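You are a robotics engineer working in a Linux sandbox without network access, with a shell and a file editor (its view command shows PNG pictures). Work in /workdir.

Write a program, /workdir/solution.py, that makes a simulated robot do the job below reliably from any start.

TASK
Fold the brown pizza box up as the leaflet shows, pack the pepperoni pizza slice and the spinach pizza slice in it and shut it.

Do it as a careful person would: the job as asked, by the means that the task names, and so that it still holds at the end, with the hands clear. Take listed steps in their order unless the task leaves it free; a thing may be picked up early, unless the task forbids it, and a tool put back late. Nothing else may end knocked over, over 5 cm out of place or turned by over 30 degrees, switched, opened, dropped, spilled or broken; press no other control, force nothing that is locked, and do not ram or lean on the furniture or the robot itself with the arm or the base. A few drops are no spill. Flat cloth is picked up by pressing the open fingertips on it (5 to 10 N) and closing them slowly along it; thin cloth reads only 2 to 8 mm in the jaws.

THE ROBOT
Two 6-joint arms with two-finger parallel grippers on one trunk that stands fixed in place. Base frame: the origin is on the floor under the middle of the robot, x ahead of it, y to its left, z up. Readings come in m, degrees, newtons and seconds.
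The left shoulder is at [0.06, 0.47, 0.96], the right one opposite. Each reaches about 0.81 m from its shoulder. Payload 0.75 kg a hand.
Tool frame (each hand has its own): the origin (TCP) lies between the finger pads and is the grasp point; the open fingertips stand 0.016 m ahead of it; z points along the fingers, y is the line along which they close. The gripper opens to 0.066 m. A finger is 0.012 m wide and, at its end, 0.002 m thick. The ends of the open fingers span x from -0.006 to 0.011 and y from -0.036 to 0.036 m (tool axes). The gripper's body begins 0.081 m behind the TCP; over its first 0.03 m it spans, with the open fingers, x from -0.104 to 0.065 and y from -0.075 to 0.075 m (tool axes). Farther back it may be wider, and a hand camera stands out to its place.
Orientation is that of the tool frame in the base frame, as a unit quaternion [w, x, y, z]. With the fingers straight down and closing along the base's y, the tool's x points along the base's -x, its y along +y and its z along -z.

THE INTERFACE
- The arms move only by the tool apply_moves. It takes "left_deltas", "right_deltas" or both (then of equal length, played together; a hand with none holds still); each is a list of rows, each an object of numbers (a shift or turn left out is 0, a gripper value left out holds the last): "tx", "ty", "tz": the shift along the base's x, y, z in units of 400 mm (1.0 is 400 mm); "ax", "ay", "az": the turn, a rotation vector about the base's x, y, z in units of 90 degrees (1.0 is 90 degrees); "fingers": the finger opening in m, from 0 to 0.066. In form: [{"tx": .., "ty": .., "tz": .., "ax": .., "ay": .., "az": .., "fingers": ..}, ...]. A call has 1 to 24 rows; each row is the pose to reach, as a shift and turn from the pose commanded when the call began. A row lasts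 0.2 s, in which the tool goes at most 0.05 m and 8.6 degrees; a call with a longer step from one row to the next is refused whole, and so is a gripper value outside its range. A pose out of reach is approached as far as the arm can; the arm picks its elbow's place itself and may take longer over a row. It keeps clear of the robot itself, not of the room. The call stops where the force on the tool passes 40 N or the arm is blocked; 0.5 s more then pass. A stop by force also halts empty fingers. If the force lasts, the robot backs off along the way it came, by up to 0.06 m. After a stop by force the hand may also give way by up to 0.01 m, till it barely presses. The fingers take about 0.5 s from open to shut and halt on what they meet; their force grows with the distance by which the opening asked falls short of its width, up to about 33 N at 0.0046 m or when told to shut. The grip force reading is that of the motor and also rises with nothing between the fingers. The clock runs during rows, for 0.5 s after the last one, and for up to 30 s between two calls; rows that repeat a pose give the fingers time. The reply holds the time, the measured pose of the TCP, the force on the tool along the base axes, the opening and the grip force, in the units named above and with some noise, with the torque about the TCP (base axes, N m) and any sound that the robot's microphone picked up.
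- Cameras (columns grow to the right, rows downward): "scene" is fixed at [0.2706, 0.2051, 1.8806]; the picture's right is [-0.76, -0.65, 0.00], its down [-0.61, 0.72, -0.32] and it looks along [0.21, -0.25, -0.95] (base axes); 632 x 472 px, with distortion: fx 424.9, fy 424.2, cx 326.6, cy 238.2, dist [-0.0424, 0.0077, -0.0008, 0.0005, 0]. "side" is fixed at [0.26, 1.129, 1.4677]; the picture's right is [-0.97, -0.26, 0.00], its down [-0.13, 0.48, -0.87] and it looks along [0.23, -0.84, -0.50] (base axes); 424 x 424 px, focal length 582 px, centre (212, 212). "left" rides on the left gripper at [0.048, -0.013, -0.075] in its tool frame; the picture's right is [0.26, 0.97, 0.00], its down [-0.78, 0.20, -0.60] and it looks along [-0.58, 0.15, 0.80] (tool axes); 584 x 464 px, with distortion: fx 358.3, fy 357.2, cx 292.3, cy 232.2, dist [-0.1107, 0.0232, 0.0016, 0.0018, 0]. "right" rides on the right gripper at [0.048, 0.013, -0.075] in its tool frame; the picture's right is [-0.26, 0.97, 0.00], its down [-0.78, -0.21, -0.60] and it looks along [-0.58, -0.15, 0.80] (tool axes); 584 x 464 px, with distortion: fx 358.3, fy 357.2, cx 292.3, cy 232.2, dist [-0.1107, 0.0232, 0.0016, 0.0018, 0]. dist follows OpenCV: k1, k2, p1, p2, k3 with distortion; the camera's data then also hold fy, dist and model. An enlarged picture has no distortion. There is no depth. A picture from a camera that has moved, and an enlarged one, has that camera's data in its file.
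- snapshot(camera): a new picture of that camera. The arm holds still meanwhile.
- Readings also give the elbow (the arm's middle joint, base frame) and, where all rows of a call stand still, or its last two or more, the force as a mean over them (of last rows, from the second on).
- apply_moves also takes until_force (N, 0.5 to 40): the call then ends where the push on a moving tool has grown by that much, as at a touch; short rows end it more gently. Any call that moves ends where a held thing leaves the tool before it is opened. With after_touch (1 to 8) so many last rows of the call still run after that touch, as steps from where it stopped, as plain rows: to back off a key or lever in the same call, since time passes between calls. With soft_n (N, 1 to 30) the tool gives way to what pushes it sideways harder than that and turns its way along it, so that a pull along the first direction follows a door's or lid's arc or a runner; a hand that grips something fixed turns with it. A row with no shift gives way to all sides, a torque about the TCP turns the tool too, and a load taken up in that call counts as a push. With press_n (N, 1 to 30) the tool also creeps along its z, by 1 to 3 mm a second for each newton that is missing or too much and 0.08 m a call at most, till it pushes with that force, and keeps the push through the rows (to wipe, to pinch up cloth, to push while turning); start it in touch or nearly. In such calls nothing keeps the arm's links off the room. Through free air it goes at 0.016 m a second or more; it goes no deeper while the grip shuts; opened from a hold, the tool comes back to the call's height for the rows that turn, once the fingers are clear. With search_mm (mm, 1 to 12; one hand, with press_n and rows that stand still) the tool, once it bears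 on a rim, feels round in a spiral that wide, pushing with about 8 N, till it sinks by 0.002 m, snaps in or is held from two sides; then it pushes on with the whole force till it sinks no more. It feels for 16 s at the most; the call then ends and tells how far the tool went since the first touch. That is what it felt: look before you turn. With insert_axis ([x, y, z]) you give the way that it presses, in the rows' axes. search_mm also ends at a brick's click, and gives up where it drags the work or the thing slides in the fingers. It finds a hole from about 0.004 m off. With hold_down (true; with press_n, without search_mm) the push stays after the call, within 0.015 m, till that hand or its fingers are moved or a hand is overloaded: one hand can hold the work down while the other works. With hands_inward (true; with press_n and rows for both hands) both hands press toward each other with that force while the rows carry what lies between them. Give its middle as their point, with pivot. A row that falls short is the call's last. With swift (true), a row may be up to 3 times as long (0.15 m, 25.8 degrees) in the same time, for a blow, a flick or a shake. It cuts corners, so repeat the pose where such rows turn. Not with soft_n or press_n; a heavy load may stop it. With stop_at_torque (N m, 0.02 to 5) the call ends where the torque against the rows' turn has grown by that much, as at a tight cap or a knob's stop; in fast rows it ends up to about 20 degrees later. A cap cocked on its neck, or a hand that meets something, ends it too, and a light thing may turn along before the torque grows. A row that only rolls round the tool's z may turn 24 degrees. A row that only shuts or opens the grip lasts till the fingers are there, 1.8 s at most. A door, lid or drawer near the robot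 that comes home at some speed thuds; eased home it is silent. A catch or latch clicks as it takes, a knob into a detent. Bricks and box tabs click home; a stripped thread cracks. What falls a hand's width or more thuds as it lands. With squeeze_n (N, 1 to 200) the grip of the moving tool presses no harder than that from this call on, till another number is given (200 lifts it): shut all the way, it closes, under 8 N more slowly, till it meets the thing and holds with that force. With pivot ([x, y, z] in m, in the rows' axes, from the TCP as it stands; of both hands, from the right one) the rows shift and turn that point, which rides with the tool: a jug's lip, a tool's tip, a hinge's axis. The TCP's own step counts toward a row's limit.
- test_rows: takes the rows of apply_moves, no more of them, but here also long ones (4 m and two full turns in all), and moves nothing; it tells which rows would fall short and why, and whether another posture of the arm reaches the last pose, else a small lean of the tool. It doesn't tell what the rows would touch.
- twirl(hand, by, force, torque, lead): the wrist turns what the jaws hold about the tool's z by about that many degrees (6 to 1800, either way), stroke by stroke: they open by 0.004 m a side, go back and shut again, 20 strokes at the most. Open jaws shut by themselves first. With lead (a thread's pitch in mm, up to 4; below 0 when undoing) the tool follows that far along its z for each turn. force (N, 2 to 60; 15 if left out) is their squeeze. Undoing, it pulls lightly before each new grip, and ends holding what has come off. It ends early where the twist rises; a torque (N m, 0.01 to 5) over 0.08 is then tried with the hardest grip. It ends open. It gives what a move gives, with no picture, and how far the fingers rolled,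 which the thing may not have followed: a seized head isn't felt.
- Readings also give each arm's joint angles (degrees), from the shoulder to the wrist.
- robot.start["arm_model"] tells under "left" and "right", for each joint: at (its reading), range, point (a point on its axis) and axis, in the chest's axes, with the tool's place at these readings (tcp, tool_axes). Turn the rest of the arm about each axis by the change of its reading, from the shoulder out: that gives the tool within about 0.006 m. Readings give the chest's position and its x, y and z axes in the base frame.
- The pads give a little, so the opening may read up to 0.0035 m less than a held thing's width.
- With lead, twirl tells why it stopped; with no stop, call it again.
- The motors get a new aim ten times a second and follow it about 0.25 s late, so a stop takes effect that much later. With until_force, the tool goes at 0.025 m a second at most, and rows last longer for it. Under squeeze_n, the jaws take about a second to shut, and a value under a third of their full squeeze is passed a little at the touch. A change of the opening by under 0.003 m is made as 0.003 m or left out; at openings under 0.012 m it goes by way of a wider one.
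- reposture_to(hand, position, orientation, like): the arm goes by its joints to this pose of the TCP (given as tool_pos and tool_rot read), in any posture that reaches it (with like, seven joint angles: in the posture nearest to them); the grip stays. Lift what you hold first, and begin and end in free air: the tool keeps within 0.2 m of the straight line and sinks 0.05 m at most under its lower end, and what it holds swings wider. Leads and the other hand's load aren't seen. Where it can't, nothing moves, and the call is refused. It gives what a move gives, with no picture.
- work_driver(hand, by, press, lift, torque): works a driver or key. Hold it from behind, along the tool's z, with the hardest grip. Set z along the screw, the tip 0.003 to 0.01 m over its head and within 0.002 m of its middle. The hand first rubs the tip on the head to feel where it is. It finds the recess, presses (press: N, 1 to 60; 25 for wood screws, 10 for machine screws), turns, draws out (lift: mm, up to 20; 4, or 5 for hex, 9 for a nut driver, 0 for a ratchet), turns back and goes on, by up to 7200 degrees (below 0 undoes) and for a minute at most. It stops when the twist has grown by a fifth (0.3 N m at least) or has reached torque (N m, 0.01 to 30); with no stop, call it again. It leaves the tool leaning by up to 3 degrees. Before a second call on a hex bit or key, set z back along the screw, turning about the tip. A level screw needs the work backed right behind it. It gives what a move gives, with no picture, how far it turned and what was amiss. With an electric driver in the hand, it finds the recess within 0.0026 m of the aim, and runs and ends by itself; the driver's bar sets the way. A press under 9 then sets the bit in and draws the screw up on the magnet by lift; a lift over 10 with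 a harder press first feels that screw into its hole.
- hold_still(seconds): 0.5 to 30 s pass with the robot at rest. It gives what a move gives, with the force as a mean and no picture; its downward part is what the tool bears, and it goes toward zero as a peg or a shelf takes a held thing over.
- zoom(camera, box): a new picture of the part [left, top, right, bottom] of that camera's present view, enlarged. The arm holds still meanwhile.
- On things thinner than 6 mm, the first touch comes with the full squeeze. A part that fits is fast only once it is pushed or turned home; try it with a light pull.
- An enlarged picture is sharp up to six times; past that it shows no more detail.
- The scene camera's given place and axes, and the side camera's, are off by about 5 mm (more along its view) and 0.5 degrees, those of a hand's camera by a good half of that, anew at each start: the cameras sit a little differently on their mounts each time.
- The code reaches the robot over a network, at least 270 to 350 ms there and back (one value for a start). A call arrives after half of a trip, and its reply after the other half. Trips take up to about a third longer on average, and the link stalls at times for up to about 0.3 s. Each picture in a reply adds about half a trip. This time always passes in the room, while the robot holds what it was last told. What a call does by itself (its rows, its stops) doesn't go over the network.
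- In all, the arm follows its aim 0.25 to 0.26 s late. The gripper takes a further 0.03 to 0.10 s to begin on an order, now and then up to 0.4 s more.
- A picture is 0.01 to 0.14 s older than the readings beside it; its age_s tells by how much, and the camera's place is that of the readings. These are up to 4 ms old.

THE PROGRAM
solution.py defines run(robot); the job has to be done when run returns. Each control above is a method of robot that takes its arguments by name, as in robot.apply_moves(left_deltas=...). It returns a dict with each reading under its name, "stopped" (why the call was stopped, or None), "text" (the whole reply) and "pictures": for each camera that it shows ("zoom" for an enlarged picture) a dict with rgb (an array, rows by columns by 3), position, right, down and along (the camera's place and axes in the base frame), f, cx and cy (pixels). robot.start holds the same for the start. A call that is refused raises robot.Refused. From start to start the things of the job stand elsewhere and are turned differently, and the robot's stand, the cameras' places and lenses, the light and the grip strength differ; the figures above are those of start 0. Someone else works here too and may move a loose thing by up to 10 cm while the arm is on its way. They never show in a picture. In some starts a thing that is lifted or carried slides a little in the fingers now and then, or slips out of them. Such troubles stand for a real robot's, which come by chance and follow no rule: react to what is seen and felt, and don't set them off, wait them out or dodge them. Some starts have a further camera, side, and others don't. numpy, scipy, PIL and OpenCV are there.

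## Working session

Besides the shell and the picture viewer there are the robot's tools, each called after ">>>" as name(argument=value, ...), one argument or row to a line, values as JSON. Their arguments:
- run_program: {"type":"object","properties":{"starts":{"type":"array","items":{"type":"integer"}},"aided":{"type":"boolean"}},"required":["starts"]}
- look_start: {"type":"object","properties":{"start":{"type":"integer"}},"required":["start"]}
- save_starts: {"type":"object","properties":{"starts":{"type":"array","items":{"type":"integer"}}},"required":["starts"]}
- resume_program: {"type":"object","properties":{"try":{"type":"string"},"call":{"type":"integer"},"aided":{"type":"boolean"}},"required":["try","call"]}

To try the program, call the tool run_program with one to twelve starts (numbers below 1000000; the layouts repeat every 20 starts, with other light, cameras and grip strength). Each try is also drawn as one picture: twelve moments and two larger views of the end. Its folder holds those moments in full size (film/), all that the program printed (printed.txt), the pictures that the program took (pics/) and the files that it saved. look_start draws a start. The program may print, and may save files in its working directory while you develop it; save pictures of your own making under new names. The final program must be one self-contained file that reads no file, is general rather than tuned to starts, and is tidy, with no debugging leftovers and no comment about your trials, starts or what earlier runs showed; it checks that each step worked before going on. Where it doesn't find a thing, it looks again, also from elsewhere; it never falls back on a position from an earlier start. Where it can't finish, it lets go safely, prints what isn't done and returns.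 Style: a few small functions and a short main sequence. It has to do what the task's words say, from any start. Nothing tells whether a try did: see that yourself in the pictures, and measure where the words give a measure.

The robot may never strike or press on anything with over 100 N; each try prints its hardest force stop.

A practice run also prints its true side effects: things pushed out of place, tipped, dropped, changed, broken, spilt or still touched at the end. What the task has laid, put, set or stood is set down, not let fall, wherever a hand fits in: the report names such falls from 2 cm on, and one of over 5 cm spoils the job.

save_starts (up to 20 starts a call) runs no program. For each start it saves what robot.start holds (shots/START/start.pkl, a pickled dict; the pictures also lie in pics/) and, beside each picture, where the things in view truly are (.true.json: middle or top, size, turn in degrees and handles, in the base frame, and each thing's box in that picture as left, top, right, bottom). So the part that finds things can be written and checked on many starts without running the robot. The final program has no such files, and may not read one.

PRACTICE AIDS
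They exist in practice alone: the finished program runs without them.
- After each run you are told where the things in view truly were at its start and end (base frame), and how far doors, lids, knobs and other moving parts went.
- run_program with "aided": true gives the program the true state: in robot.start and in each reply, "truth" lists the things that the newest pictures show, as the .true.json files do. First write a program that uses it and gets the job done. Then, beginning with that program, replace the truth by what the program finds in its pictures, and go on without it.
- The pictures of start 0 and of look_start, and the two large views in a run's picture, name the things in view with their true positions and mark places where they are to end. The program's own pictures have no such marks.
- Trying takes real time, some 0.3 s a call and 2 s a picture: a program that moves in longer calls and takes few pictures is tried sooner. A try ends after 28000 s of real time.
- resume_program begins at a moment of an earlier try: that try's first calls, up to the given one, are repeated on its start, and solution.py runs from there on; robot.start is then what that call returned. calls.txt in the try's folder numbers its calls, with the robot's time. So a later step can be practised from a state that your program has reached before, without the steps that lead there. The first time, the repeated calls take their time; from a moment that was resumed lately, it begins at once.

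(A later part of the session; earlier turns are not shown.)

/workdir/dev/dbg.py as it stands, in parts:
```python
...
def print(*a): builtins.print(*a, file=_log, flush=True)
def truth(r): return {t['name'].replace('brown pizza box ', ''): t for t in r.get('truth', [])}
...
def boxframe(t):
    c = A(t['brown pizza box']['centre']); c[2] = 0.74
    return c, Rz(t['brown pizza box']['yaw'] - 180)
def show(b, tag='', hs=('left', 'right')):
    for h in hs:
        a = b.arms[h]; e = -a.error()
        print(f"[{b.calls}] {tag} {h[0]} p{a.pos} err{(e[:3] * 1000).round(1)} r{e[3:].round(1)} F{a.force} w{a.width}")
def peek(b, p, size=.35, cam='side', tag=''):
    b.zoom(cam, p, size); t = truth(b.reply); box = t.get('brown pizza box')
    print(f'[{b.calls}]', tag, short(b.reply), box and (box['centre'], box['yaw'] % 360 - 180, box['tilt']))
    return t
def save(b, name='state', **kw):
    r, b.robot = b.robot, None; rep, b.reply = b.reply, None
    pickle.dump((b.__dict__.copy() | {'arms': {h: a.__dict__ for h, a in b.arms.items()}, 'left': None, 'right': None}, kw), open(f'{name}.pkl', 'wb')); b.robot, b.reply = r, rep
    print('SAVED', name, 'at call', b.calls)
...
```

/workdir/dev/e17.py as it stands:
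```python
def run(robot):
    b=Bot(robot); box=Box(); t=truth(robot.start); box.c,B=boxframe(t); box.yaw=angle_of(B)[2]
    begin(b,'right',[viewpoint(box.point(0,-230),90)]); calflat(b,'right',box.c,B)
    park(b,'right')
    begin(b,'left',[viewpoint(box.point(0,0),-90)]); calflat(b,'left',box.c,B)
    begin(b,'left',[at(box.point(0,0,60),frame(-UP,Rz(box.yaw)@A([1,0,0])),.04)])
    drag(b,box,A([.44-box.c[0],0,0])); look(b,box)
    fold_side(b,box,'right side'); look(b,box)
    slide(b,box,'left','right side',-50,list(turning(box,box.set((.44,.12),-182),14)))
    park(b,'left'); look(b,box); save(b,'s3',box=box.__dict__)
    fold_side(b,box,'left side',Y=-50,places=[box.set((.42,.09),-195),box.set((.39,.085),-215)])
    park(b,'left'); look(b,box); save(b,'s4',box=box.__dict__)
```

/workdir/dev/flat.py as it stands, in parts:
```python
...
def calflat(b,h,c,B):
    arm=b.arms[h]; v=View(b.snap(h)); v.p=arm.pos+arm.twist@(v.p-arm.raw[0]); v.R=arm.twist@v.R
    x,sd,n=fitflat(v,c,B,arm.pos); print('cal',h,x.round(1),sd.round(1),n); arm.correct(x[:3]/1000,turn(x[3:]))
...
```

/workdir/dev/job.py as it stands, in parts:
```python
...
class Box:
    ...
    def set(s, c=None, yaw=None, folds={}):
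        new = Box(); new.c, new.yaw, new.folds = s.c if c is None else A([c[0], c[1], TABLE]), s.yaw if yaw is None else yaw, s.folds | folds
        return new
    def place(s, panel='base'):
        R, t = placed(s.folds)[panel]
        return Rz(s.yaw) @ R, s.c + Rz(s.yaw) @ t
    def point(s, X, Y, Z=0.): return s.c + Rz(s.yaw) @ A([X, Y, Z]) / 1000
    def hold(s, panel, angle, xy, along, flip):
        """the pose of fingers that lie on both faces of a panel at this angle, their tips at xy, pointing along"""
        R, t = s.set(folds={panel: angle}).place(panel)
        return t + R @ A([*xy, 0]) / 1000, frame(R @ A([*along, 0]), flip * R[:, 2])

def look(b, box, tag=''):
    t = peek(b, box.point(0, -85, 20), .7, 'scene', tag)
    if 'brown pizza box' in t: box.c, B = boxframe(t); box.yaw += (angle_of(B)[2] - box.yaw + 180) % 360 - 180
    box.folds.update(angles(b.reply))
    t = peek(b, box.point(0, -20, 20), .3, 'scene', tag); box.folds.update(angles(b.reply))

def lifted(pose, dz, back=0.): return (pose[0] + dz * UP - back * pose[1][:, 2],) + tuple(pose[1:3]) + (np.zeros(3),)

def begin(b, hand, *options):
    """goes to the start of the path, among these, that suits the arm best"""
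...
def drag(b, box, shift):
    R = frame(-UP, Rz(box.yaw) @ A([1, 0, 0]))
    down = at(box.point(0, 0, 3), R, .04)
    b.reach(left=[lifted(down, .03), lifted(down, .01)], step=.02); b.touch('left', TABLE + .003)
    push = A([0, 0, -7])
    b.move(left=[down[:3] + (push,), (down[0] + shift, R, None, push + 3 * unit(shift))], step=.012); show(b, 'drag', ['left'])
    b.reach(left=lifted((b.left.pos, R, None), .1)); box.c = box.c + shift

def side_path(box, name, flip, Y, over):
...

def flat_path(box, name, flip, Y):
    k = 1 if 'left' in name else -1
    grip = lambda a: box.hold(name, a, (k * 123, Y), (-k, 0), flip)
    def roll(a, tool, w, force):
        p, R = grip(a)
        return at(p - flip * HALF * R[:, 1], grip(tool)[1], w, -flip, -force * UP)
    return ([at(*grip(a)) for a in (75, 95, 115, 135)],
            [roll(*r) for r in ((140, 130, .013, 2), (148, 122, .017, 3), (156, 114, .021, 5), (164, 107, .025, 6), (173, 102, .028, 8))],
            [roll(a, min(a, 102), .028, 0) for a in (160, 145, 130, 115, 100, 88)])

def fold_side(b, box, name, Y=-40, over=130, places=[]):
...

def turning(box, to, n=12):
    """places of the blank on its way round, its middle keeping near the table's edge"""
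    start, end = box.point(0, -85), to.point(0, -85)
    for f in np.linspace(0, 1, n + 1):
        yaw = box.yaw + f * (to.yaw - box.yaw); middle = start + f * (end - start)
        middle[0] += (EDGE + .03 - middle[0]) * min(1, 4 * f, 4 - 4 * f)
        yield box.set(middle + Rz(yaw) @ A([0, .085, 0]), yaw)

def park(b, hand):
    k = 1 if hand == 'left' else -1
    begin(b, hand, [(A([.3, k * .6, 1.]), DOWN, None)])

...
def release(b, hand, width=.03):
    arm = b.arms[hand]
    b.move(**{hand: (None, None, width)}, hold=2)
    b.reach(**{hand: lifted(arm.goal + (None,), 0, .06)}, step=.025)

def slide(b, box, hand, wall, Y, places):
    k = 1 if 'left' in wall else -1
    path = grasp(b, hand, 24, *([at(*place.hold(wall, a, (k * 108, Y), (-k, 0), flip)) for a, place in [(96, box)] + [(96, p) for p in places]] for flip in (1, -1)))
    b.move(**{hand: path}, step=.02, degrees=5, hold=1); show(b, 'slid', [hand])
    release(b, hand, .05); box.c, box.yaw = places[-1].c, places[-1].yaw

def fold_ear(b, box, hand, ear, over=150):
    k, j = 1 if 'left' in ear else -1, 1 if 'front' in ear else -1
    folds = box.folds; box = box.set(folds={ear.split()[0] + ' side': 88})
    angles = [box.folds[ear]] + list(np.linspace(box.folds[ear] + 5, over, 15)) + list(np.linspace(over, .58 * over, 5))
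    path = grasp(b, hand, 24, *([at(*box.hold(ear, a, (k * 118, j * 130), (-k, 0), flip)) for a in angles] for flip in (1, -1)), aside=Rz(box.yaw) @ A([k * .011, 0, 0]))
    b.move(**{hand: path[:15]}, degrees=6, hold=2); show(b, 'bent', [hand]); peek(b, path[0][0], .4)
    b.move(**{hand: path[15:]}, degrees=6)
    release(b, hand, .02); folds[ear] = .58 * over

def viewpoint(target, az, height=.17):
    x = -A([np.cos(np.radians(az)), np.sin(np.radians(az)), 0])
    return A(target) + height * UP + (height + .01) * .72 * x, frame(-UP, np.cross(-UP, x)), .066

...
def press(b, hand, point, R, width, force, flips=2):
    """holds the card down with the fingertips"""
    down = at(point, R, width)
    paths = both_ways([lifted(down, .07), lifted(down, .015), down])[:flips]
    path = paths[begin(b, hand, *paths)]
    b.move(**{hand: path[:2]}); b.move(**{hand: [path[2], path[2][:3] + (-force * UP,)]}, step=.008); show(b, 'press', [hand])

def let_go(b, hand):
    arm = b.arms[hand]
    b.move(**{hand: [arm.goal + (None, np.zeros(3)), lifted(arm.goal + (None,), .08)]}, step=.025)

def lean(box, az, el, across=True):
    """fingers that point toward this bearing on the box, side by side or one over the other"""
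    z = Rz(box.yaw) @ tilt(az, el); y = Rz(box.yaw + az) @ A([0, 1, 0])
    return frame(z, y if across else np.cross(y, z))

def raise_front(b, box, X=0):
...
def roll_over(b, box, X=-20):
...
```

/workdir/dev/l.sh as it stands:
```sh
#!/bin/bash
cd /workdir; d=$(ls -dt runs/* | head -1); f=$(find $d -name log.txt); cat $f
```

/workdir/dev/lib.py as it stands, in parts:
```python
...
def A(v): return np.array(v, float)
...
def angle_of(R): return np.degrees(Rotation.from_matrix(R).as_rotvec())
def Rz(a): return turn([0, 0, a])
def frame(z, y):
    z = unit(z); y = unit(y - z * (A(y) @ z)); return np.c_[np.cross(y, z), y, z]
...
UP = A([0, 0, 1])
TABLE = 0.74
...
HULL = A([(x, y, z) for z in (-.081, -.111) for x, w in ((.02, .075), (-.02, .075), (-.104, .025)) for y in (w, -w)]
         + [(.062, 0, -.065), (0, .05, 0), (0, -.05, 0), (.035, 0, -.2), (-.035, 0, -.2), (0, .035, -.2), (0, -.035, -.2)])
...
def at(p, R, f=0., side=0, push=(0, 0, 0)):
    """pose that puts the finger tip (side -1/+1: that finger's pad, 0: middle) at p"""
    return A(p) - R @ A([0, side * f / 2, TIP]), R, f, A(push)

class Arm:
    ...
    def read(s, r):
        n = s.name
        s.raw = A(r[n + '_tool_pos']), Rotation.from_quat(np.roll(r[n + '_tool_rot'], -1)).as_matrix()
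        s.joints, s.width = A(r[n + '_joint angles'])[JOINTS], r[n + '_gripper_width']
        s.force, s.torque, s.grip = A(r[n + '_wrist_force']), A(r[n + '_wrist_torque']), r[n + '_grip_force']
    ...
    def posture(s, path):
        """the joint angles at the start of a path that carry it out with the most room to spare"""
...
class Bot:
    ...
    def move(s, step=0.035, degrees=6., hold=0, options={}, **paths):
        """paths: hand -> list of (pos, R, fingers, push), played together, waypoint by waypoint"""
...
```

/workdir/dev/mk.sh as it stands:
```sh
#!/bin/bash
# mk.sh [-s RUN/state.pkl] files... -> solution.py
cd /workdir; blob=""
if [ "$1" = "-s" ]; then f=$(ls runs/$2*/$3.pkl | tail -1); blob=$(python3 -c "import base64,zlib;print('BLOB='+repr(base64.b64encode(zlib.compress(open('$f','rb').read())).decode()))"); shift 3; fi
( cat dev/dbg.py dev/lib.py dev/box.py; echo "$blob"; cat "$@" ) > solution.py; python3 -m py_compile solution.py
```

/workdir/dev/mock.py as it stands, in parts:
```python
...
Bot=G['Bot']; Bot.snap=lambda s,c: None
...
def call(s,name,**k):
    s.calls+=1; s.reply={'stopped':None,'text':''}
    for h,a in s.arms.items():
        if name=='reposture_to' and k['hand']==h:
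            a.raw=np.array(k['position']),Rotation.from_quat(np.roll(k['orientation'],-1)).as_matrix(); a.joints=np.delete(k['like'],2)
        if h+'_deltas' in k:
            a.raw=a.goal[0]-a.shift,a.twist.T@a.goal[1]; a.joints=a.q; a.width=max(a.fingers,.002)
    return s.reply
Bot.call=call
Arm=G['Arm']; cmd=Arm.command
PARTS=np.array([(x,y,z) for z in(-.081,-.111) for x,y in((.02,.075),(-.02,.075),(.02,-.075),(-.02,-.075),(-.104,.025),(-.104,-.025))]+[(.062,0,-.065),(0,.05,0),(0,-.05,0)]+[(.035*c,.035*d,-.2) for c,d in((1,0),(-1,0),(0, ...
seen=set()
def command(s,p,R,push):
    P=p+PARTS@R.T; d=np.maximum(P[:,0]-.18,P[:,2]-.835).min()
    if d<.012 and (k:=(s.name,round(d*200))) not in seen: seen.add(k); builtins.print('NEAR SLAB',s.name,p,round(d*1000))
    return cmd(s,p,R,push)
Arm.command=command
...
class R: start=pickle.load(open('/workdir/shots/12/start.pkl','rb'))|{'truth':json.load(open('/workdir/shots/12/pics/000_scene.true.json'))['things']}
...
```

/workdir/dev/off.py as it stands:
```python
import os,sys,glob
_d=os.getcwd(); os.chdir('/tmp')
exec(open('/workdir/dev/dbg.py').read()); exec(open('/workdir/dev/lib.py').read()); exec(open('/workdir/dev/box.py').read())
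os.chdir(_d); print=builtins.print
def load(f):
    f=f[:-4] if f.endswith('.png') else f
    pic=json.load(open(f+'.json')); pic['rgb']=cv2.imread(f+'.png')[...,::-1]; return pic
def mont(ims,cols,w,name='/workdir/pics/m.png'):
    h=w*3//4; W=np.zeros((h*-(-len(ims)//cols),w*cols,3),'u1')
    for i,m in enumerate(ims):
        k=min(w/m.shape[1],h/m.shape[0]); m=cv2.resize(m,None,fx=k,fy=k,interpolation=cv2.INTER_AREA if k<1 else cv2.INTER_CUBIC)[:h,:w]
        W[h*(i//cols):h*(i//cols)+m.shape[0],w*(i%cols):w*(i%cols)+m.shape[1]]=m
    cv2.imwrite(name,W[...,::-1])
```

View /workdir/pics/m.png

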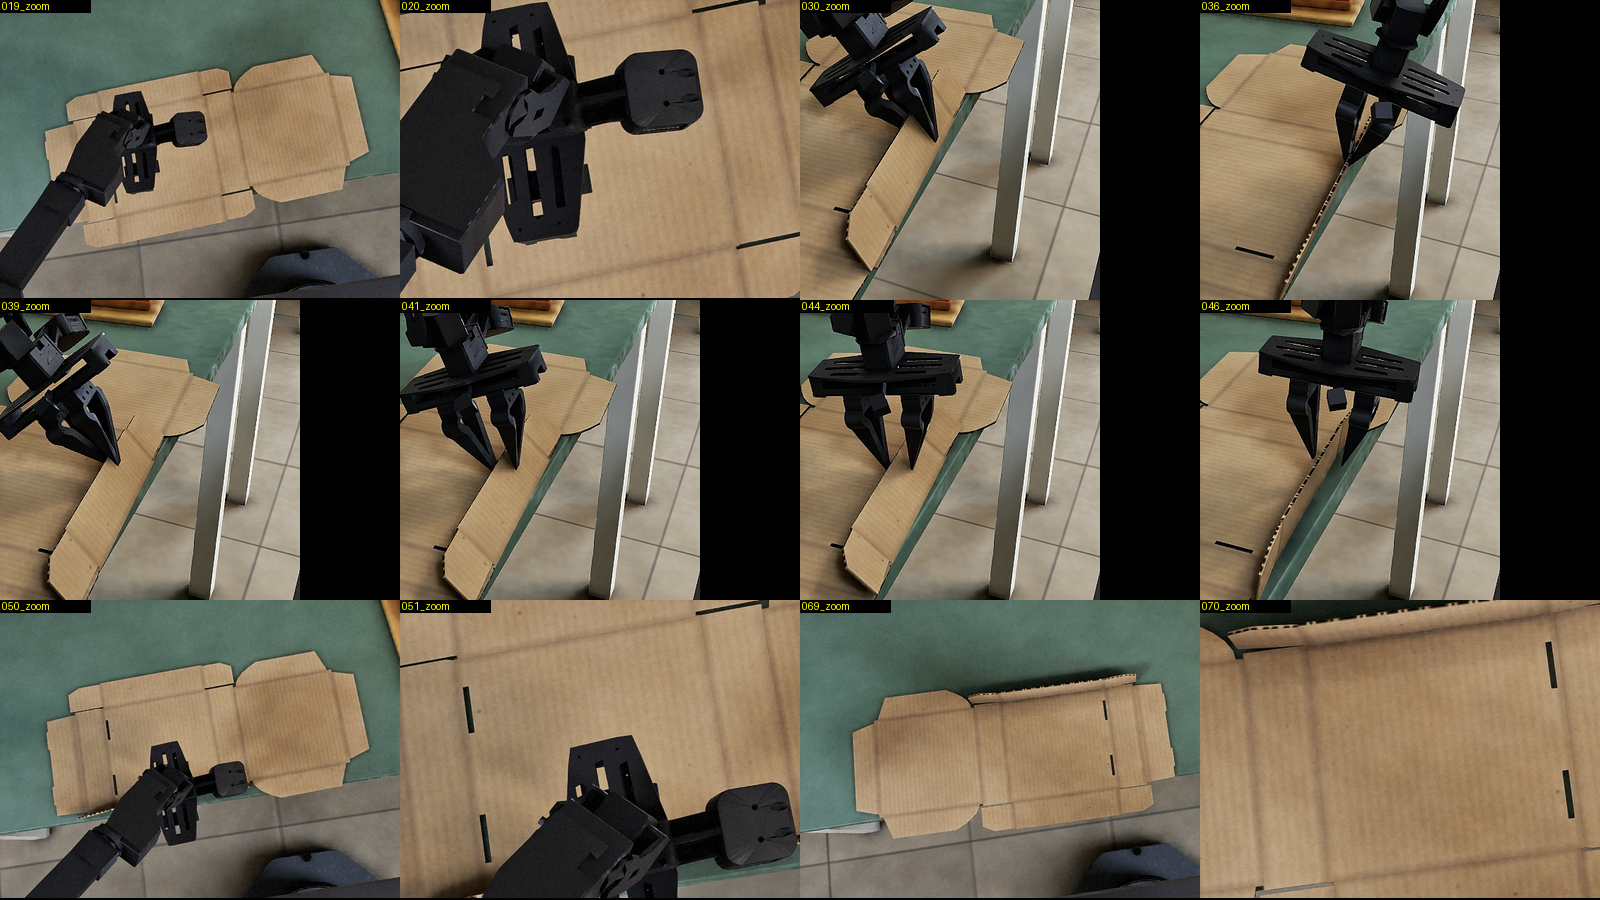

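```bash
cd /workdir
python3 - <<'EOF'
s=open('dev/job.py').read()
old=s[s.index("def flat_path("):s.index("def turning(")]
new='''def fold_side(b, box, name, Y=-40, over=115, places=[]):
    j = 1 if 'left' in name else -1
    def more(flip):
        grip = lambda a, place=box: at(*place.hold(name, a, (j * 116, Y), (-j, 0), flip))
        return [grip(a) for a in (65, 95, 115, 135, 148)], [grip(a) for a in (125, 105, 85)] + [grip(90, place) for place in places]
    paths = [side_path(box, name, flip, Y, over) + more(flip) for flip in (1, -1)]
    k = begin(b, 'left', *(sum(p, []) for p in paths)); approach, closing, bending, tilting, back = paths[k]
    b.reach(left=approach[1]); show(b, '', ['left'])
    b.move(left=approach[2:] + closing[:1], step=.012); show(b, '', ['left'])
    b.move(left=closing, step=.004, hold=3, options=dict(squeeze_n=24)); show(b, 'shut', ['left'])
    b.move(left=bending + bending[3:4], degrees=5)
    b.move(left=(None, None, .016), hold=2); b.move(left=tilting[0][:2], step=.01, hold=1); b.move(left=(None, None, 0.), hold=4, options=dict(squeeze_n=200))
    b.move(left=tilting, degrees=5, hold=1); show(b, 'bent', ['left']); peek(b, tilting[0][0], .3)
    b.move(left=back, step=.02, degrees=5)
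    release(b, 'left', .04); box.folds[name] = 82
    if places: box.c, box.yaw = places[-1].c, places[-1].yaw

'''
s=s.replace(old,new).replace("[(96, box)] + [(96, p)","[(82, box)] + [(96, p)")
open('dev/job.py','w').write(s)
EOF
cat >> dev/e17.py <<'EOF'
    press(b,'right',box.point(-50,110,3),lean(box,-90,62),0.,5)
    fold_ear(b,box,'left','right back ear',152)
    fold_ear(b,box,'left','left back ear',152); let_go(b,'right')
    press(b,'left',box.point(0,-230,3),lean(box,90,75),0.,5)
    fold_ear(b,box,'right','right front ear',152)
    fold_ear(b,box,'right','left front ear',152); let_go(b,'left'); look(b,box); save(b,'s6',box=box.__dict__)
    raise_front(b,box); park(b,'right'); look(b,box); save(b,'s7',box=box.__dict__)
    roll_over(b,box); park(b,'right'); park(b,'left'); look(b,box); save(b,'s8',box=box.__dict__)
EOF
dev/mk.sh dev/flat.py dev/job.py dev/e17.py && python3 dev/mock.py q
```

```text
posture left 0 0.4
NEAR SLAB left [0.31   0.1927 0.7746] 10
NEAR SLAB left [0.3087 0.1927 0.7575] 6
posture left 0 -infTraceback (most recent call last):
  File "/workdir/dev/mock.py", line 31, in <module>
    G['run'](R); builtins.print('mock ok')
    ~~~~~~~~^^^
  File "<string>", line 481, in run
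  File "<string>", line 359, in fold_side
  File "<string>", line 332, in begin
sol.Failed: out of reach
```

```bash
cd /workdir && cat > dev/an8.py <<'EOF'
exec(open('/workdir/dev/off.py').read()); exec(open('/workdir/dev/job.py').read())
st=pickle.load(open('/workdir/shots/12/start.pkl','rb'))
arm=Arm('left',st['arm_model']['left'],st); print(arm.range.T)
for y in (.12,.17,.22,.27):
  for ln in (0,20,35):
    out=[]
    for top in (140,144,148):
        box=Box().set((.44,y),-180)
        best=[]
        for flip in (1,-1):
            al=(-np.cos(np.radians(ln)),np.sin(np.radians(ln)))
            path=[at(*box.hold('left side',a,(116,0),al,flip)) for a in (65,95,125,top)]
            low=(path[-1][0]+HULL@path[-1][1].T)[:,2].min()-TABLE
            best.append((round(arm.posture(path)[0],2),int(low*1000)))
        out.append(best)
    print(y,ln,out)
EOF
python3 dev/an8.py | sed 's/np.float64//g'
```

```text
[[-175. -104.    2. -175. -105. -175.]
 [ 175.   70.  178.  175.  126.  175.]]
0.12 0 [[(-inf, -10), (-inf, -10)], [(-inf, -15), (-inf, -15)], [(-inf, -19), (-inf, -19)]]
0.12 20 [[((0.17), -11), (-inf, -11)], [((0.17), -15), (-inf, -15)], [((0.17), -19), (-inf, -19)]]
0.12 35 [[((0.59), -12), ((0.54), -12)], [((0.59), -16), ((0.54), -16)], [((0.59), -20), ((0.54), -20)]]
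0.17 0 [[((1.03), -10), (-inf, -10)], [((0.59), -15), (-inf, -15)], [(-inf, -19), (-inf, -19)]]
0.17 20 [[((1.83), -11), ((1.88), -11)], [((1.83), -15), ((1.88), -15)], [((1.83), -19), ((1.88), -19)]]
0.17 35 [[((0.68), -12), ((0.65), -12)], [((0.68), -16), ((0.65), -16)], [((0.68), -20), ((0.65), -20)]]
0.22 0 [[((0.8), -10), (-inf, -10)], [((0.8), -15), (-inf, -15)], [((0.8), -19), (-inf, -19)]]
0.22 20 [[((0.11), -11), ((-0.21), -11)], [((0.11), -15), ((-0.21), -15)], [((0.11), -19), ((-0.21), -19)]]
0.22 35 [[((0.77), -12), ((0.75), -12)], [((0.77), -16), ((0.75), -16)], [((0.77), -20), ((0.75), -20)]]
0.27 0 [[((0.59), -10), (-inf, -10)], [((0.59), -15), (-inf, -15)], [((0.59), -19), (-inf, -19)]]
0.27 20 [[((0.25), -11), ((0.2), -11)], [((0.25), -15), ((0.2), -15)], [((0.25), -19), ((0.2), -19)]]
0.27 35 [[((0.84), -12), ((0.83), -12)], [((0.84), -16), ((0.83), -16)], [((0.84), -20), ((0.83), -20)]]
```

```bash
cd /workdir && python3 - <<'EOF'
s=open('dev/job.py').read()
s=s.replace("""    def more(flip):
        grip = lambda a, place=box: at(*place.hold(name, a, (j * 116, Y), (-j, 0), flip))""","""    def more(flip, slant):
        grip = lambda a, place=box: at(*place.hold(name, a, (j * 116, Y), (-j, j * slant), flip))""")
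s=s.replace("paths = [side_path(box, name, flip, Y, over) + more(flip) for flip in (1, -1)]","paths = [side_path(box, name, flip, Y, over) + more(flip, slant) for flip in (1, -1) for slant in (0, .3)]")
open('dev/job.py','w').write(s)
EOF
dev/mk.sh dev/flat.py dev/job.py dev/e17.py && python3 dev/mock.py q
```

```text
posture left 0 0.4
NEAR SLAB left [0.31   0.1927 0.7746] 10
NEAR SLAB left [0.3087 0.1927 0.7575] 6
posture left 1 0.14
posture right 1 0.87
NEAR SLAB right [0.2288 0.0392 0.8339] 8
posture right 0 -infTraceback (most recent call last):
  File "/workdir/dev/mock.py", line 31, in <module>
    G['run'](R); builtins.print('mock ok')
    ~~~~~~~~^^^
  File "<string>", line 489, in run
  File "<string>", line 444, in raise_front
  File "<string>", line 332, in begin
sol.Failed: out of reach
```

```bash
cd /workdir && sed -i 's/box.set((.39,.085),-215)/box.set((.40,.093),-214)/' dev/e17.py && dev/mk.sh dev/flat.py dev/job.py dev/e17.py && python3 dev/mock.py q
```

```text
posture left 0 0.4
NEAR SLAB left [0.31   0.1927 0.7746] 10
NEAR SLAB left [0.3087 0.1927 0.7575] 6
posture left 1 0.14
posture left 0 -infTraceback (most recent call last):
  File "/workdir/dev/mock.py", line 31, in <module>
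    G['run'](R); builtins.print('mock ok')
    ~~~~~~~~^^^
  File "<string>", line 484, in run
  File "<string>", line 407, in fold_ear
  File "<string>", line 384, in grasp
  File "<string>", line 332, in begin
sol.Failed: out of reach
```

```bash
cd /workdir && sed -i 's/box.set((.40,.093),-214)/box.set((.39,.088),-215)/' dev/e17.py && dev/mk.sh dev/flat.py dev/job.py dev/e17.py && python3 dev/mock.py q 2>&1 | tail -12
```

```text
posture left 1 0.14
posture right 1 0.28
NEAR SLAB right [0.2288 0.0422 0.8339] 8
posture right 0 -inf
Traceback (most recent call last):
  File "/workdir/dev/mock.py", line 31, in <module>
    G['run'](R); builtins.print('mock ok')
    ~~~~~~~~^^^
  File "<string>", line 489, in run
  File "<string>", line 444, in raise_front
  File "<string>", line 332, in begin
sol.Failed: out of reach
```

>>> run_program(
  starts=[12],
  aided=true,
)

```text
start 12: the program crashed; ended at 90 s after 46 calls; force stops 0; side effects: none; picture: runs/030_start12/film.png
truly, at the start (base frame, m): brown pizza box middle [0.466, 0.235, 0.741], turned -179.0 degrees; pepperoni pizza slice middle [0.537, -0.281, 0.763], turned -80.0 degrees; brown pizza box inside top [0.466, 0.233, 0.743], turned -179.0 degrees; spinach pizza slice middle [0.672, -0.264, 0.763], turned -87.0 degrees; brown pizza box right back ear middle [0.354, 0.111, 0.741], turned to 0.0 degrees (shut 90.0, open 0.0); brown pizza box right side middle [0.35, 0.232, 0.741], turned to 0.0 degrees (shut 90.0, open 0.0); brown pizza box back wall middle [0.469, 0.114, 0.741], turned to -0.0 degrees (shut 90.0, open 0.0); brown pizza box right lid wing middle [0.366, -0.008, 0.741], turned to 0.0 degrees (shut 90.0, open 0.0); brown pizza box lid middle [0.472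, -0.002, 0.741], turned to 0.0 degrees (shut 90.0, open 0.0); brown pizza box right front ear middle [0.347, 0.354, 0.741], turned to -0.0 degrees (shut 90.0, open 0.0); brown pizza box left back ear middle [0.584, 0.117, 0.741], turned to 0.0 degrees (shut 90.0, open 0.0); brown pizza box front wall middle [0.463, 0.355, 0.741], turned to -0.0 degrees (shut 90.0, open 0.0); brown pizza box left side middle [0.582, 0.237, 0.741], turned to 0.0 degrees (shut 90.0, open 0.0); brown pizza box wall top middle [0.462, 0.383, 0.741], turned to -0.0 degrees (shut 90.0, open 0.0); brown pizza box left lid wing middle [0.578, -0.002, 0.741], turned to 0.0 degrees (shut 90.0, open 0.0); brown pizza box lid flap middle [0.475, -0.113, 0.741], turned to 0.0 degrees (shut 90.0, open 0.0)
truly, at the end (base frame, m): brown pizza box middle [0.437, 0.114, 0.741], turned -1.0 degrees; pepperoni pizza slice middle [0.537, -0.281, 0.763], turned -80.0 degrees; brown pizza box inside top [0.437, 0.116, 0.743], turned -1.0 degrees; spinach pizza slice middle [0.672, -0.264, 0.763], turned -87.0 degrees; brown pizza box lid flap middle [0.441, 0.462, 0.741], turned to -0.0 degrees (shut 90.0, open 0.0); brown pizza box left lid wing middle [0.334, 0.355, 0.742], turned to 1.2 degrees (shut 90.0, open 0.0); brown pizza box lid middle [0.44, 0.351, 0.741], turned to 0.0 degrees (shut 90.0, open 0.0); brown pizza box right lid wing middle [0.546, 0.353, 0.742], turned to 0.2 degrees (shut 90.0, open 0.0); brown pizza box left back ear middle [0.323, 0.236, 0.742], turned to 1.1 degrees (shut 90.0, open 0.0)
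truly, parts that move: brown pizza box right back ear turns from 90 (shut) to 0 (open) degrees: 0 at the start, -11.1 to 0.2 on the way, -1.1 at the end; brown pizza box right side turns from 90 (shut) to 0 (open) degrees: 0 at the start, 0 to 140 on the way, 75.7 at the end; brown pizza box back wall turns from 90 (shut) to 0 (open) degrees: -0 at the start, -0.3 to 1.2 on the way, -0 at the end; brown pizza box right lid wing turns from 90 (shut) to 0 (open) degrees: 0 at the start, 0 to 0.2 on the way, 0.2 at the end; brown pizza box lid turns from 90 (shut) to 0 (open) degrees: 0 at the start, -1.2 to 0.2 on the way, 0 at the end; brown pizza box right front ear turns from 90 (shut) to 0 (open) degrees: -0 at the start, -11.2 to -0 on the way, -1 at the end; brown pizza box left back ear turns from 90 (shut) to 0 (open) degrees: 0 at the start, 0 to 1.1 on the way, 1.1 at the end; brown pizza box front wall turns from 90 (shut) to 0 (open) degrees: -0 at the start, -0 to 0.3 on the way, 0.2 at the end
Traceback (most recent call last):
  File "solution.py", line 481, in run
    fold_side(b,box,'left side',Y=-50,places=[box.set((.42,.09),-195),box.set((.39,.088),-215)])
    ~~~~~~~~~^^^^^^^^^^^^^^^^^^^^^^^^^^^^^^^^^^^^^^^^^^^^^^^^^^^^^^^^^^^^^^^^^^^^^^^^^^^^^^^^^^^
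  File "solution.py", line 359, in fold_side
    k = begin(b, 'left', *(sum(p, []) for p in paths)); approach, closing, bending, tilting, back = paths[k]
  File "solution.py", line 332, in begin
    if joints is None: raise Failed('out of reach')
                       ^^^^^^^^^^^^^^^^^^^^^^^^^^^^
<run_path>.Failed: out of reach
```

```bash
cd /workdir && dev/l.sh | cut -c1-200; grep -h "rs=" runs/02[0-3]*/log.txt | cut -c1-100 | head -40
```

```text
cal right [-0.6 -3.8 -4.  -2.4 -1.2 -0.1] [0.5 0.3 0.4 0.1 0.1 0.1] 170
cal left [ 2.2 -2.   0.3  0.3 -1.  -1.7] [0.6 0.4 1.  0.1 0.1 0.1] 196
touch left [-0.1 -0.5 -0.2  2.3] off -0.3
[12] drag l p[0.4391 0.2382 0.759 ] err[-0.9  3.2 -0. ] r[ 0.3 -0.1  0. ] F[11.2 -4.4  2.3] w0.0403
[14]   ([0.445, 0.236, 0.741], 3.0, 0)
[15]   ([0.445, 0.236, 0.741], 3.0, 0)
posture left 0 0.35
[18]  l p[0.3173 0.1883 0.784 ] err[ 0.  -0.9  0.8] r[-0.1  0.3  0.2] F[ 1.7 -2.3  2.9] w0.0601
[19]  l p[0.3413 0.1904 0.7382] err[-0.3 -0.1 -0.5] r[ 0.1 -0.   0.1] F[-2.   5.3  6.5] w0.0601
[20] shut l p[0.3402 0.1896 0.7581] err[-0.  -0.8  1. ] r[-0.2 -0.1 -0.1] F[ 1.  -4.8 -5.3] w0.0023
[26] bent l p[0.3899 0.1902 0.7701] err[-0.1 -2.9  7.1] r[-0.3 -0.1 -0.3] F[-17.    6.8  14.9] w0.0029
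[27]  ls=1.1 rbe=-11.1 rfe=-11.2 rs=140.0 ([0.442, 0.238, 0.742], 2.0, 0)
[31]  lbe=1.1 ls=1.1 rbe=-1.1 rfe=-1.0 rs=75.7 ([0.442, 0.239, 0.742], 3.0, 0)
[32]  lbe=1.1 ls=1.1 rbe=-1.1 rfe=-1.0 rs=75.7 ([0.442, 0.239, 0.742], 3.0, 0)
[37] down l p[0.3468 0.1853 0.7722] err[-2.   1.3 -1.5] r[0.4 0.3 0.1] F[-3.9  5.1  3.1] w0.0559
[38] shut l p[0.3495 0.1837 0.773 ] err[ 0.7 -0.3 -0.7] r[ 0.1 -0.2 -0.1] F[ 1.  -1.1 -2.2] w0.0084
[40] slid l p[0.5297 0.1673 0.7735] err[-0.1  0.4 -0.3] r[0.2 0.3 0.5] F[-14.    8.3   2.4] w0.0021
[45]  lbe=1.1 llw=1.2 ([0.437, 0.114, 0.741], 179.0, 0)
[46]  lbe=1.1 llw=1.2 ([0.437, 0.114, 0.741], 179.0, 0)
SAVED s3 at call 46
posture left 0 -inf
[43]  ls=1.0 rbe=-1.2 rfe=-1.1 rs=132.6 ([0.436, 0.241, 0.741], 4.0, 0)
[45]  ls=1.0 rbe=-1.1 rfe=-1.1 rs=133.2 ([0.437, 0.241, 0.741], 4.0, 0)
[48] REST 30 ls=1.0 rbe=-1.1 rfe=-1.1 rs=78.3 ([0.436, 0.241, 0.742], 4.0, 0)
[51]  ls=0.9 rbe=-1.1 rfe=-1.1 rs=133.0 ([0.436, 0.241, 0.741], 4.0, 0)
[55]  ls=0.8 rbe=-1.0 rfe=-1.0 rs=133.4 ([0.436, 0.241, 0.741], 4.0, 0)
[58] REST 90 ls=0.8 rbe=-1.0 rfe=-1.0 rs=78.4 ([0.435, 0.242, 0.742], 4.0, 0)
[66] REST cycles ls=0.8 rbe=-1.0 rfe=-1.0 rs=78.4 ([0.435, 0.241, 0.741], 4.0, 0)
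[69]  ls=0.8 rbe=-1.0 rfe=-0.9 rs=53.6 ([0.432, 0.244, 0.744], 5.0, 2)
[72] REST back to 50 ls=0.8 rbe=-1.0 rfe=-0.9 rs=78.4 ([0.436, 0.242, 0.741], 4.0, 0)
[44]  ls=1.0 rbe=-1.2 rfe=-1.2 rs=78.3 ([0.44, 0.239, 0.741], 4.0, 0)
[45]  ls=1.0 rbe=-1.2 rfe=-1.2 rs=78.3 ([0.44, 0.239, 0.741], 4.0, 0)
[44]  ls=1.0 rbe=-1.2 rfe=-1.2 rs=78.3 ([0.44, 0.239, 0.741], 4.0, 0)
[45]  ls=1.0 rbe=-1.2 rfe=-1.2 rs=78.3 ([0.44, 0.239, 0.741], 4.0, 0)
[69]  llw=0.8 ls=1.0 rfe=-1.1 rs=78.3 ([0.389, 0.084, 0.741], 147.0, 0)
[72]  lbe=1.2 llw=0.8 rfe=-1.1 rs=78.1 ([0.392, 0.08, 0.741], 148.0, 0)
[89]  lbe=1.1 llw=0.8 ls=-1.5 rbe=-1.1 rs=78.1 ([0.388, 0.085, 0.742], 147.0, 0)
[93]  lbe=1.1 llw=0.8 ls=-1.5 rbe=-1.1 rs=78.1 ([0.388, 0.085, 0.742], 147.0, 0)
[94]  lbe=1.1 llw=0.8 ls=-1.5 rbe=-1.1 rs=78.1 ([0.388, 0.085, 0.742], 147.0, 0)
[104]  lbe=1.3 llw=0.8 ls=-0.9 rbe=144.7 rfe=-1.1 rs=88.7 ([0.388, 0.069, 0.742], 153.0, 1)
[32]  rs=41.5 ([0.443, 0.236, 0.742], 3.0, 0)
[35]  rbe=-2.2 rfe=-2.2 rs=135.6 ([0.449, 0.235, 0.741], 1.0, 0)
[39]  rbe=-1.2 rfe=-1.2 rs=74.4 ([0.449, 0.235, 0.741], 2.0, 0)
[40]  rbe=-1.2 rfe=-1.2 rs=74.4 ([0.449, 0.235, 0.741], 2.0, 0)
[63]  ls=40.5 rbe=-1.2 rfe=-1.1 rs=73.9 ([0.427, 0.115, 0.742], -180.0, 0)
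[66]  bw=0.6 lbe=-0.6 ls=130.7 rbe=-1.1 rfe=-1.1 rs=73.7 ([0.436, 0.114, 0.742], -180.0, 1)
[83]  bw=0.8 lbe=-0.8 ls=70.2 rbe=138.6 rfe=-1.1 rlw=1.0 rs=87.7 ([0.398, 0.063, 0.745], 158.0, 1)
[87]  lbe=-0.8 ls=70.2 rbe=74.4 rfe=-1.0 rlw=1.0 rs=74.5 ([0.397, 0.064, 0.742], 159.0, 0)
[88]  lbe=-0.8 ls=70.2 rbe=74.4 rfe=-1.0 rlw=1.0 rs=74.5 ([0.397, 0.064, 0.742], 159.0, 0)
[98]  lbe=126.5 lfe=2.7 ls=89.4 rbe=74.3 rfe=-1.0 rlw=1.0 rs=74.3 ([0.346, 0.051, 0.741], 136.0, 1)
[115]  lbe=64.6 ls=70.5 rbe=74.2 rfe=147.4 rlw=0.9 rs=90.1 ([0.358, 0.051, 0.742], 137.0, 0)
[119]  lbe=64.6 ls=70.5 rbe=74.2 rfe=79.5 rlw=0.9 rs=74.7 ([0.358, 0.051, 0.742], 137.0, 0)
[120]  lbe=64.6 ls=70.5 rbe=74.2 rfe=79.5 rlw=0.9 rs=74.7 ([0.358, 0.051, 0.742], 137.0, 0)
[130]  lbe=64.6 ls=70.5 rbe=74.2 rfe=79.5 rs=74.7 ([0.358, 0.051, 0.742], 137.0, 0)
```

```bash
cd /workdir
python3 - <<'EOF'
s=open('dev/job.py').read()
s=s.replace("b.move(left=tilting, degrees=5, hold=1)","b.move(left=tilting, degrees=5, hold=20)")
s=s.replace("b.move(**{hand: path[:15]}, degrees=6, hold=2)","b.move(**{hand: path[:15]}, degrees=7.5, hold=14)")
open('dev/job.py','w').write(s)
m=open('dev/mock.py').read()
m=m.replace("    return s.reply\nBot.call","    return s.reply\nBot.call").replace("seen=set()","""seen=set()
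SPH=np.array([(0,y,-.096,.025) for y in(-.06,-.02,.02,.06)]+[(-.045,0,-.096,.03),(-.08,0,-.096,.03),(.048,0,-.085,.03),(0,0,-.14,.04),(0,0,-.2,.04),(0,0,-.05,.03),(0,0,-.01,.015)])
last={}""").replace("    return cmd(s,p,R,push)","""    last[s.name]=p+SPH[:,:3]@R.T
    if len(last)==2:
        d=(np.linalg.norm(last['left'][:,None]-last['right'],axis=2)-SPH[:,3]-SPH[:,3,None]).min()
        if d<.04 and (k:=('h',round(d*100))) not in seen: seen.add(k); builtins.print('NEAR HAND',s.name,p,round(d*1000))
    return cmd(s,p,R,push)""").replace("a.joints=np.delete(k['like'],2)","a.joints=np.delete(k['like'],2); last[h]=a.raw[0]+SPH[:,:3]@a.raw[1].T")
open('dev/mock.py','w').write(m)
EOF
cat > dev/e18.py <<'EOF'
def run(robot):
    b=Bot(robot); box=Box(); t=truth(robot.start); box.c,B=boxframe(t); box.yaw=angle_of(B)[2]
    begin(b,'right',[viewpoint(box.point(0,-230),90)]); calflat(b,'right',box.c,B)
    park(b,'right')
    begin(b,'left',[viewpoint(box.point(0,0),-90)]); calflat(b,'left',box.c,B)
    begin(b,'left',[at(box.point(0,0,60),frame(-UP,Rz(box.yaw)@A([1,0,0])),.04)])
    drag(b,box,A([.44-box.c[0],0,0])); look(b,box)
    fold_side(b,box,'right side'); look(b,box)
    slide(b,box,'left','right side',-50,list(turning(box,box.set((.442,.19),-182),14)))
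    park(b,'left'); look(b,box); save(b,'s3',box=box.__dict__)
    fold_side(b,box,'left side',Y=-10,places=[box.set((.40,.23),-180)])
    park(b,'left'); look(b,box); save(b,'s4',box=box.__dict__)
    press(b,'right',box.point(0,187,3),lean(box,-110,58),0.,5)
    for ear in ('right front','left front','right back','left back'): fold_ear(b,box,'left',ear+' ear',152)
    let_go(b,'right'); park(b,'right'); look(b,box); save(b,'s5',box=box.__dict__)
    slide(b,box,'left','left side',-20,[box.set((.40,.15),-185),box.set((.405,.065),-190)])
    park(b,'left'); look(b,box); save(b,'s6',box=box.__dict__)
EOF
dev/mk.sh dev/flat.py dev/job.py dev/e18.py && python3 dev/mock.py q 2>&1 | tail -22
```

```text
posture left 0 0.4
NEAR SLAB left [0.31   0.1927 0.7746] 10
NEAR SLAB left [0.3087 0.1927 0.7575] 6
posture left 1 0.45
NEAR HAND left [0.5057 0.1    0.8339] 30
NEAR HAND left [0.5051 0.1    0.8173] 21
NEAR HAND left [0.5046 0.1    0.8006] 14
NEAR HAND left [0.493 0.1   0.784] 4
NEAR HAND left [0.4741 0.1054 0.7846] -8
NEAR HAND left [0.4687 0.1094 0.7848] -16
NEAR HAND left [0.4758 0.1689 0.7846] 38
NEAR HAND left [0.3288 0.1072 0.7847] -29
NEAR HAND left [0.3313 0.1094 0.7848] -38
mock ok
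```

```bash
cd /workdir && cat > dev/an9.py <<'EOF'
exec(open('/workdir/dev/off.py').read()); exec(open('/workdir/dev/job.py').read())
st=pickle.load(open('/workdir/shots/12/start.pkl','rb'))
L=Arm('left',st['arm_model']['left'],st); Rr=Arm('right',st['arm_model']['right'],st)
SPH=np.array([(0,y,-.096,.025) for y in(-.06,-.02,.02,.06)]+[(-.045,0,-.096,.03),(-.08,0,-.096,.03),(.048,0,-.085,.03),(0,0,-.14,.04),(0,0,-.2,.04),(0,0,-.05,.03),(0,0,-.01,.015)])
sp=lambda p: p[0]+SPH[:,:3]@p[1].T
box=Box().set((.40,.23),-180,{'left side':88,'right side':88})
paths={}
for ear in ('right front ear','left front ear','right back ear','left back ear'):
    k, j = 1 if 'left' in ear else -1, 1 if 'front' in ear else -1
    for flip in (1,-1):
        path=[at(*box.hold(ear, a, (k * 118, j * 130), (-k, 0), flip)) for a in np.linspace(0,152,9)]
        print(ear,flip,round(L.posture([lifted(path[0],.1)]+path)[0],2), 'block', 'in' if path[0][1][:,0]@Rz(box.yaw)@A([0,j,0])>0 else 'out')
        if j>0: paths[ear,flip]=A([sp(p) for p in path])
res=[]
for X in (-60,0,60):
  for az in (-150,-125,-100,-75):
    for el in (40,50,60):
      for roll in (0,90,180,270):
        pose=at(box.point(X,187,3),lean(box,az,el)@Rz(roll))
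        S=sp(pose); low=(S[:-1,2]-SPH[:-1,3]).min()-TABLE
        if low<.008: continue
        d={k:int(1000*(np.linalg.norm(P[:,:,None]-S,axis=3)-SPH[:,3]-SPH[:,3,None]).min()) for k,P in paths.items()}
        d=list(d.values())
        res.append((min(max(d[:2]),max(d[2:])),X,az,el,roll,int(low*1000),d,pose))
res.sort(key=lambda r:-r[0])
for r in res[:14]: print(r[:-1], round(Rr.posture([lifted(r[-1],.1),r[-1]])[0],2))
EOF
python3 dev/an9.py | sed 's/np.float64//g'
```

```text
right front ear 1 1.91 block in
right front ear -1 -inf block out
left front ear 1 1.93 block out
left front ear -1 -inf block in
right back ear 1 -inf block out
right back ear -1 1.9 block in
left back ear 1 -inf block in
left back ear -1 1.9 block out
(10, 0, -100, 50, 90, 23, [16, -12, -17, 10]) 1.84
(10, 0, -100, 50, 270, 23, [16, -12, -17, 10]) 1.76
(9, 0, -75, 50, 90, 23, [9, -19, -11, 17]) 1.85
(9, 0, -75, 50, 270, 23, [9, -19, -11, 17]) 1.76
(1, 0, -125, 50, 90, 23, [21, -6, -25, 1]) 1.82
(-1, 0, -100, 60, 90, 30, [0, -26, -27, -1]) 1.84
(-1, 0, -100, 60, 270, 30, [0, -26, -27, -1]) 1.85
(-2, 0, -100, 50, 0, 19, [0, -30, -34, -2]) 1.87
(-2, 0, -100, 60, 180, 29, [0, -20, -22, -2]) 1.8
(-2, 0, -75, 60, 180, 29, [-2, -22, -19, 0]) 1.81
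(-2, 0, -75, 60, 270, 30, [-2, -27, -25, 0]) 1.73
(-3, 0, -75, 50, 0, 19, [-3, -34, -30, 0]) 1.86
(-7, 0, -125, 50, 0, 19, [2, -27, -38, -7]) 1.87
(-8, 0, -75, 60, 90, 30, [-8, -27, -25, 0]) 1.85
```

```bash
cd /workdir && python3 - <<'EOF'
s=open('dev/an9.py').read()
s=s[:s.index("res=[]")].replace("print(ear,flip","0 and print(ear,flip")+'''
for key,X in ((('right front ear',1),70),(('left front ear',1),-70)):
  res=[]
  for az in (-130,-110,-90,-70):
    for el in (50,60):
      for roll in (0,90,180,270):
        pose=at(box.point(X,185,3),lean(box,az,el)@Rz(roll))
        S=sp(pose); low=(S[:-1,2]-SPH[:-1,3]).min()-TABLE
        d=int(1000*(np.linalg.norm(paths[key][:,:,None]-S,axis=3)-SPH[:,3]-SPH[:,3,None]).min())
        res.append((d,X,az,el,roll,int(low*1000),pose))
  res.sort(key=lambda r:-r[0])
  for r in res[:9]: print(r[:-1], round(Rr.posture([lifted(r[-1],.1),r[-1]])[0],2))
'''
open('dev/an9.py','w').write(s)
EOF
python3 dev/an9.py | sed 's/np.float64//g'
```

```text
(74, 70, -130, 50, 90, 23) 1.06
(74, 70, -130, 50, 270, 23) 1.14
(73, 70, -130, 50, 180, 7) 1.09
(70, 70, -110, 50, 90, 23) 0.68
(70, 70, -110, 50, 270, 23) 0.58
(68, 70, -110, 50, 180, 7) 0.64
(62, 70, -90, 50, 270, 23) 1.78
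(61, 70, -90, 50, 180, 7) 1.81
(55, 70, -130, 50, 0, 19) 1.09
(40, -70, -70, 50, 180, 7) -inf
(39, -70, -70, 50, 90, 23) -inf
(39, -70, -70, 50, 270, 23) -inf
(34, -70, -90, 50, 180, 7) 1.8
(33, -70, -90, 50, 90, 23) 1.84
(29, -70, -90, 50, 270, 23) 1.74
(25, -70, -70, 60, 180, 29) -inf
(23, -70, -90, 60, 180, 29) 1.56
(23, -70, -70, 60, 90, 30) -inf
```

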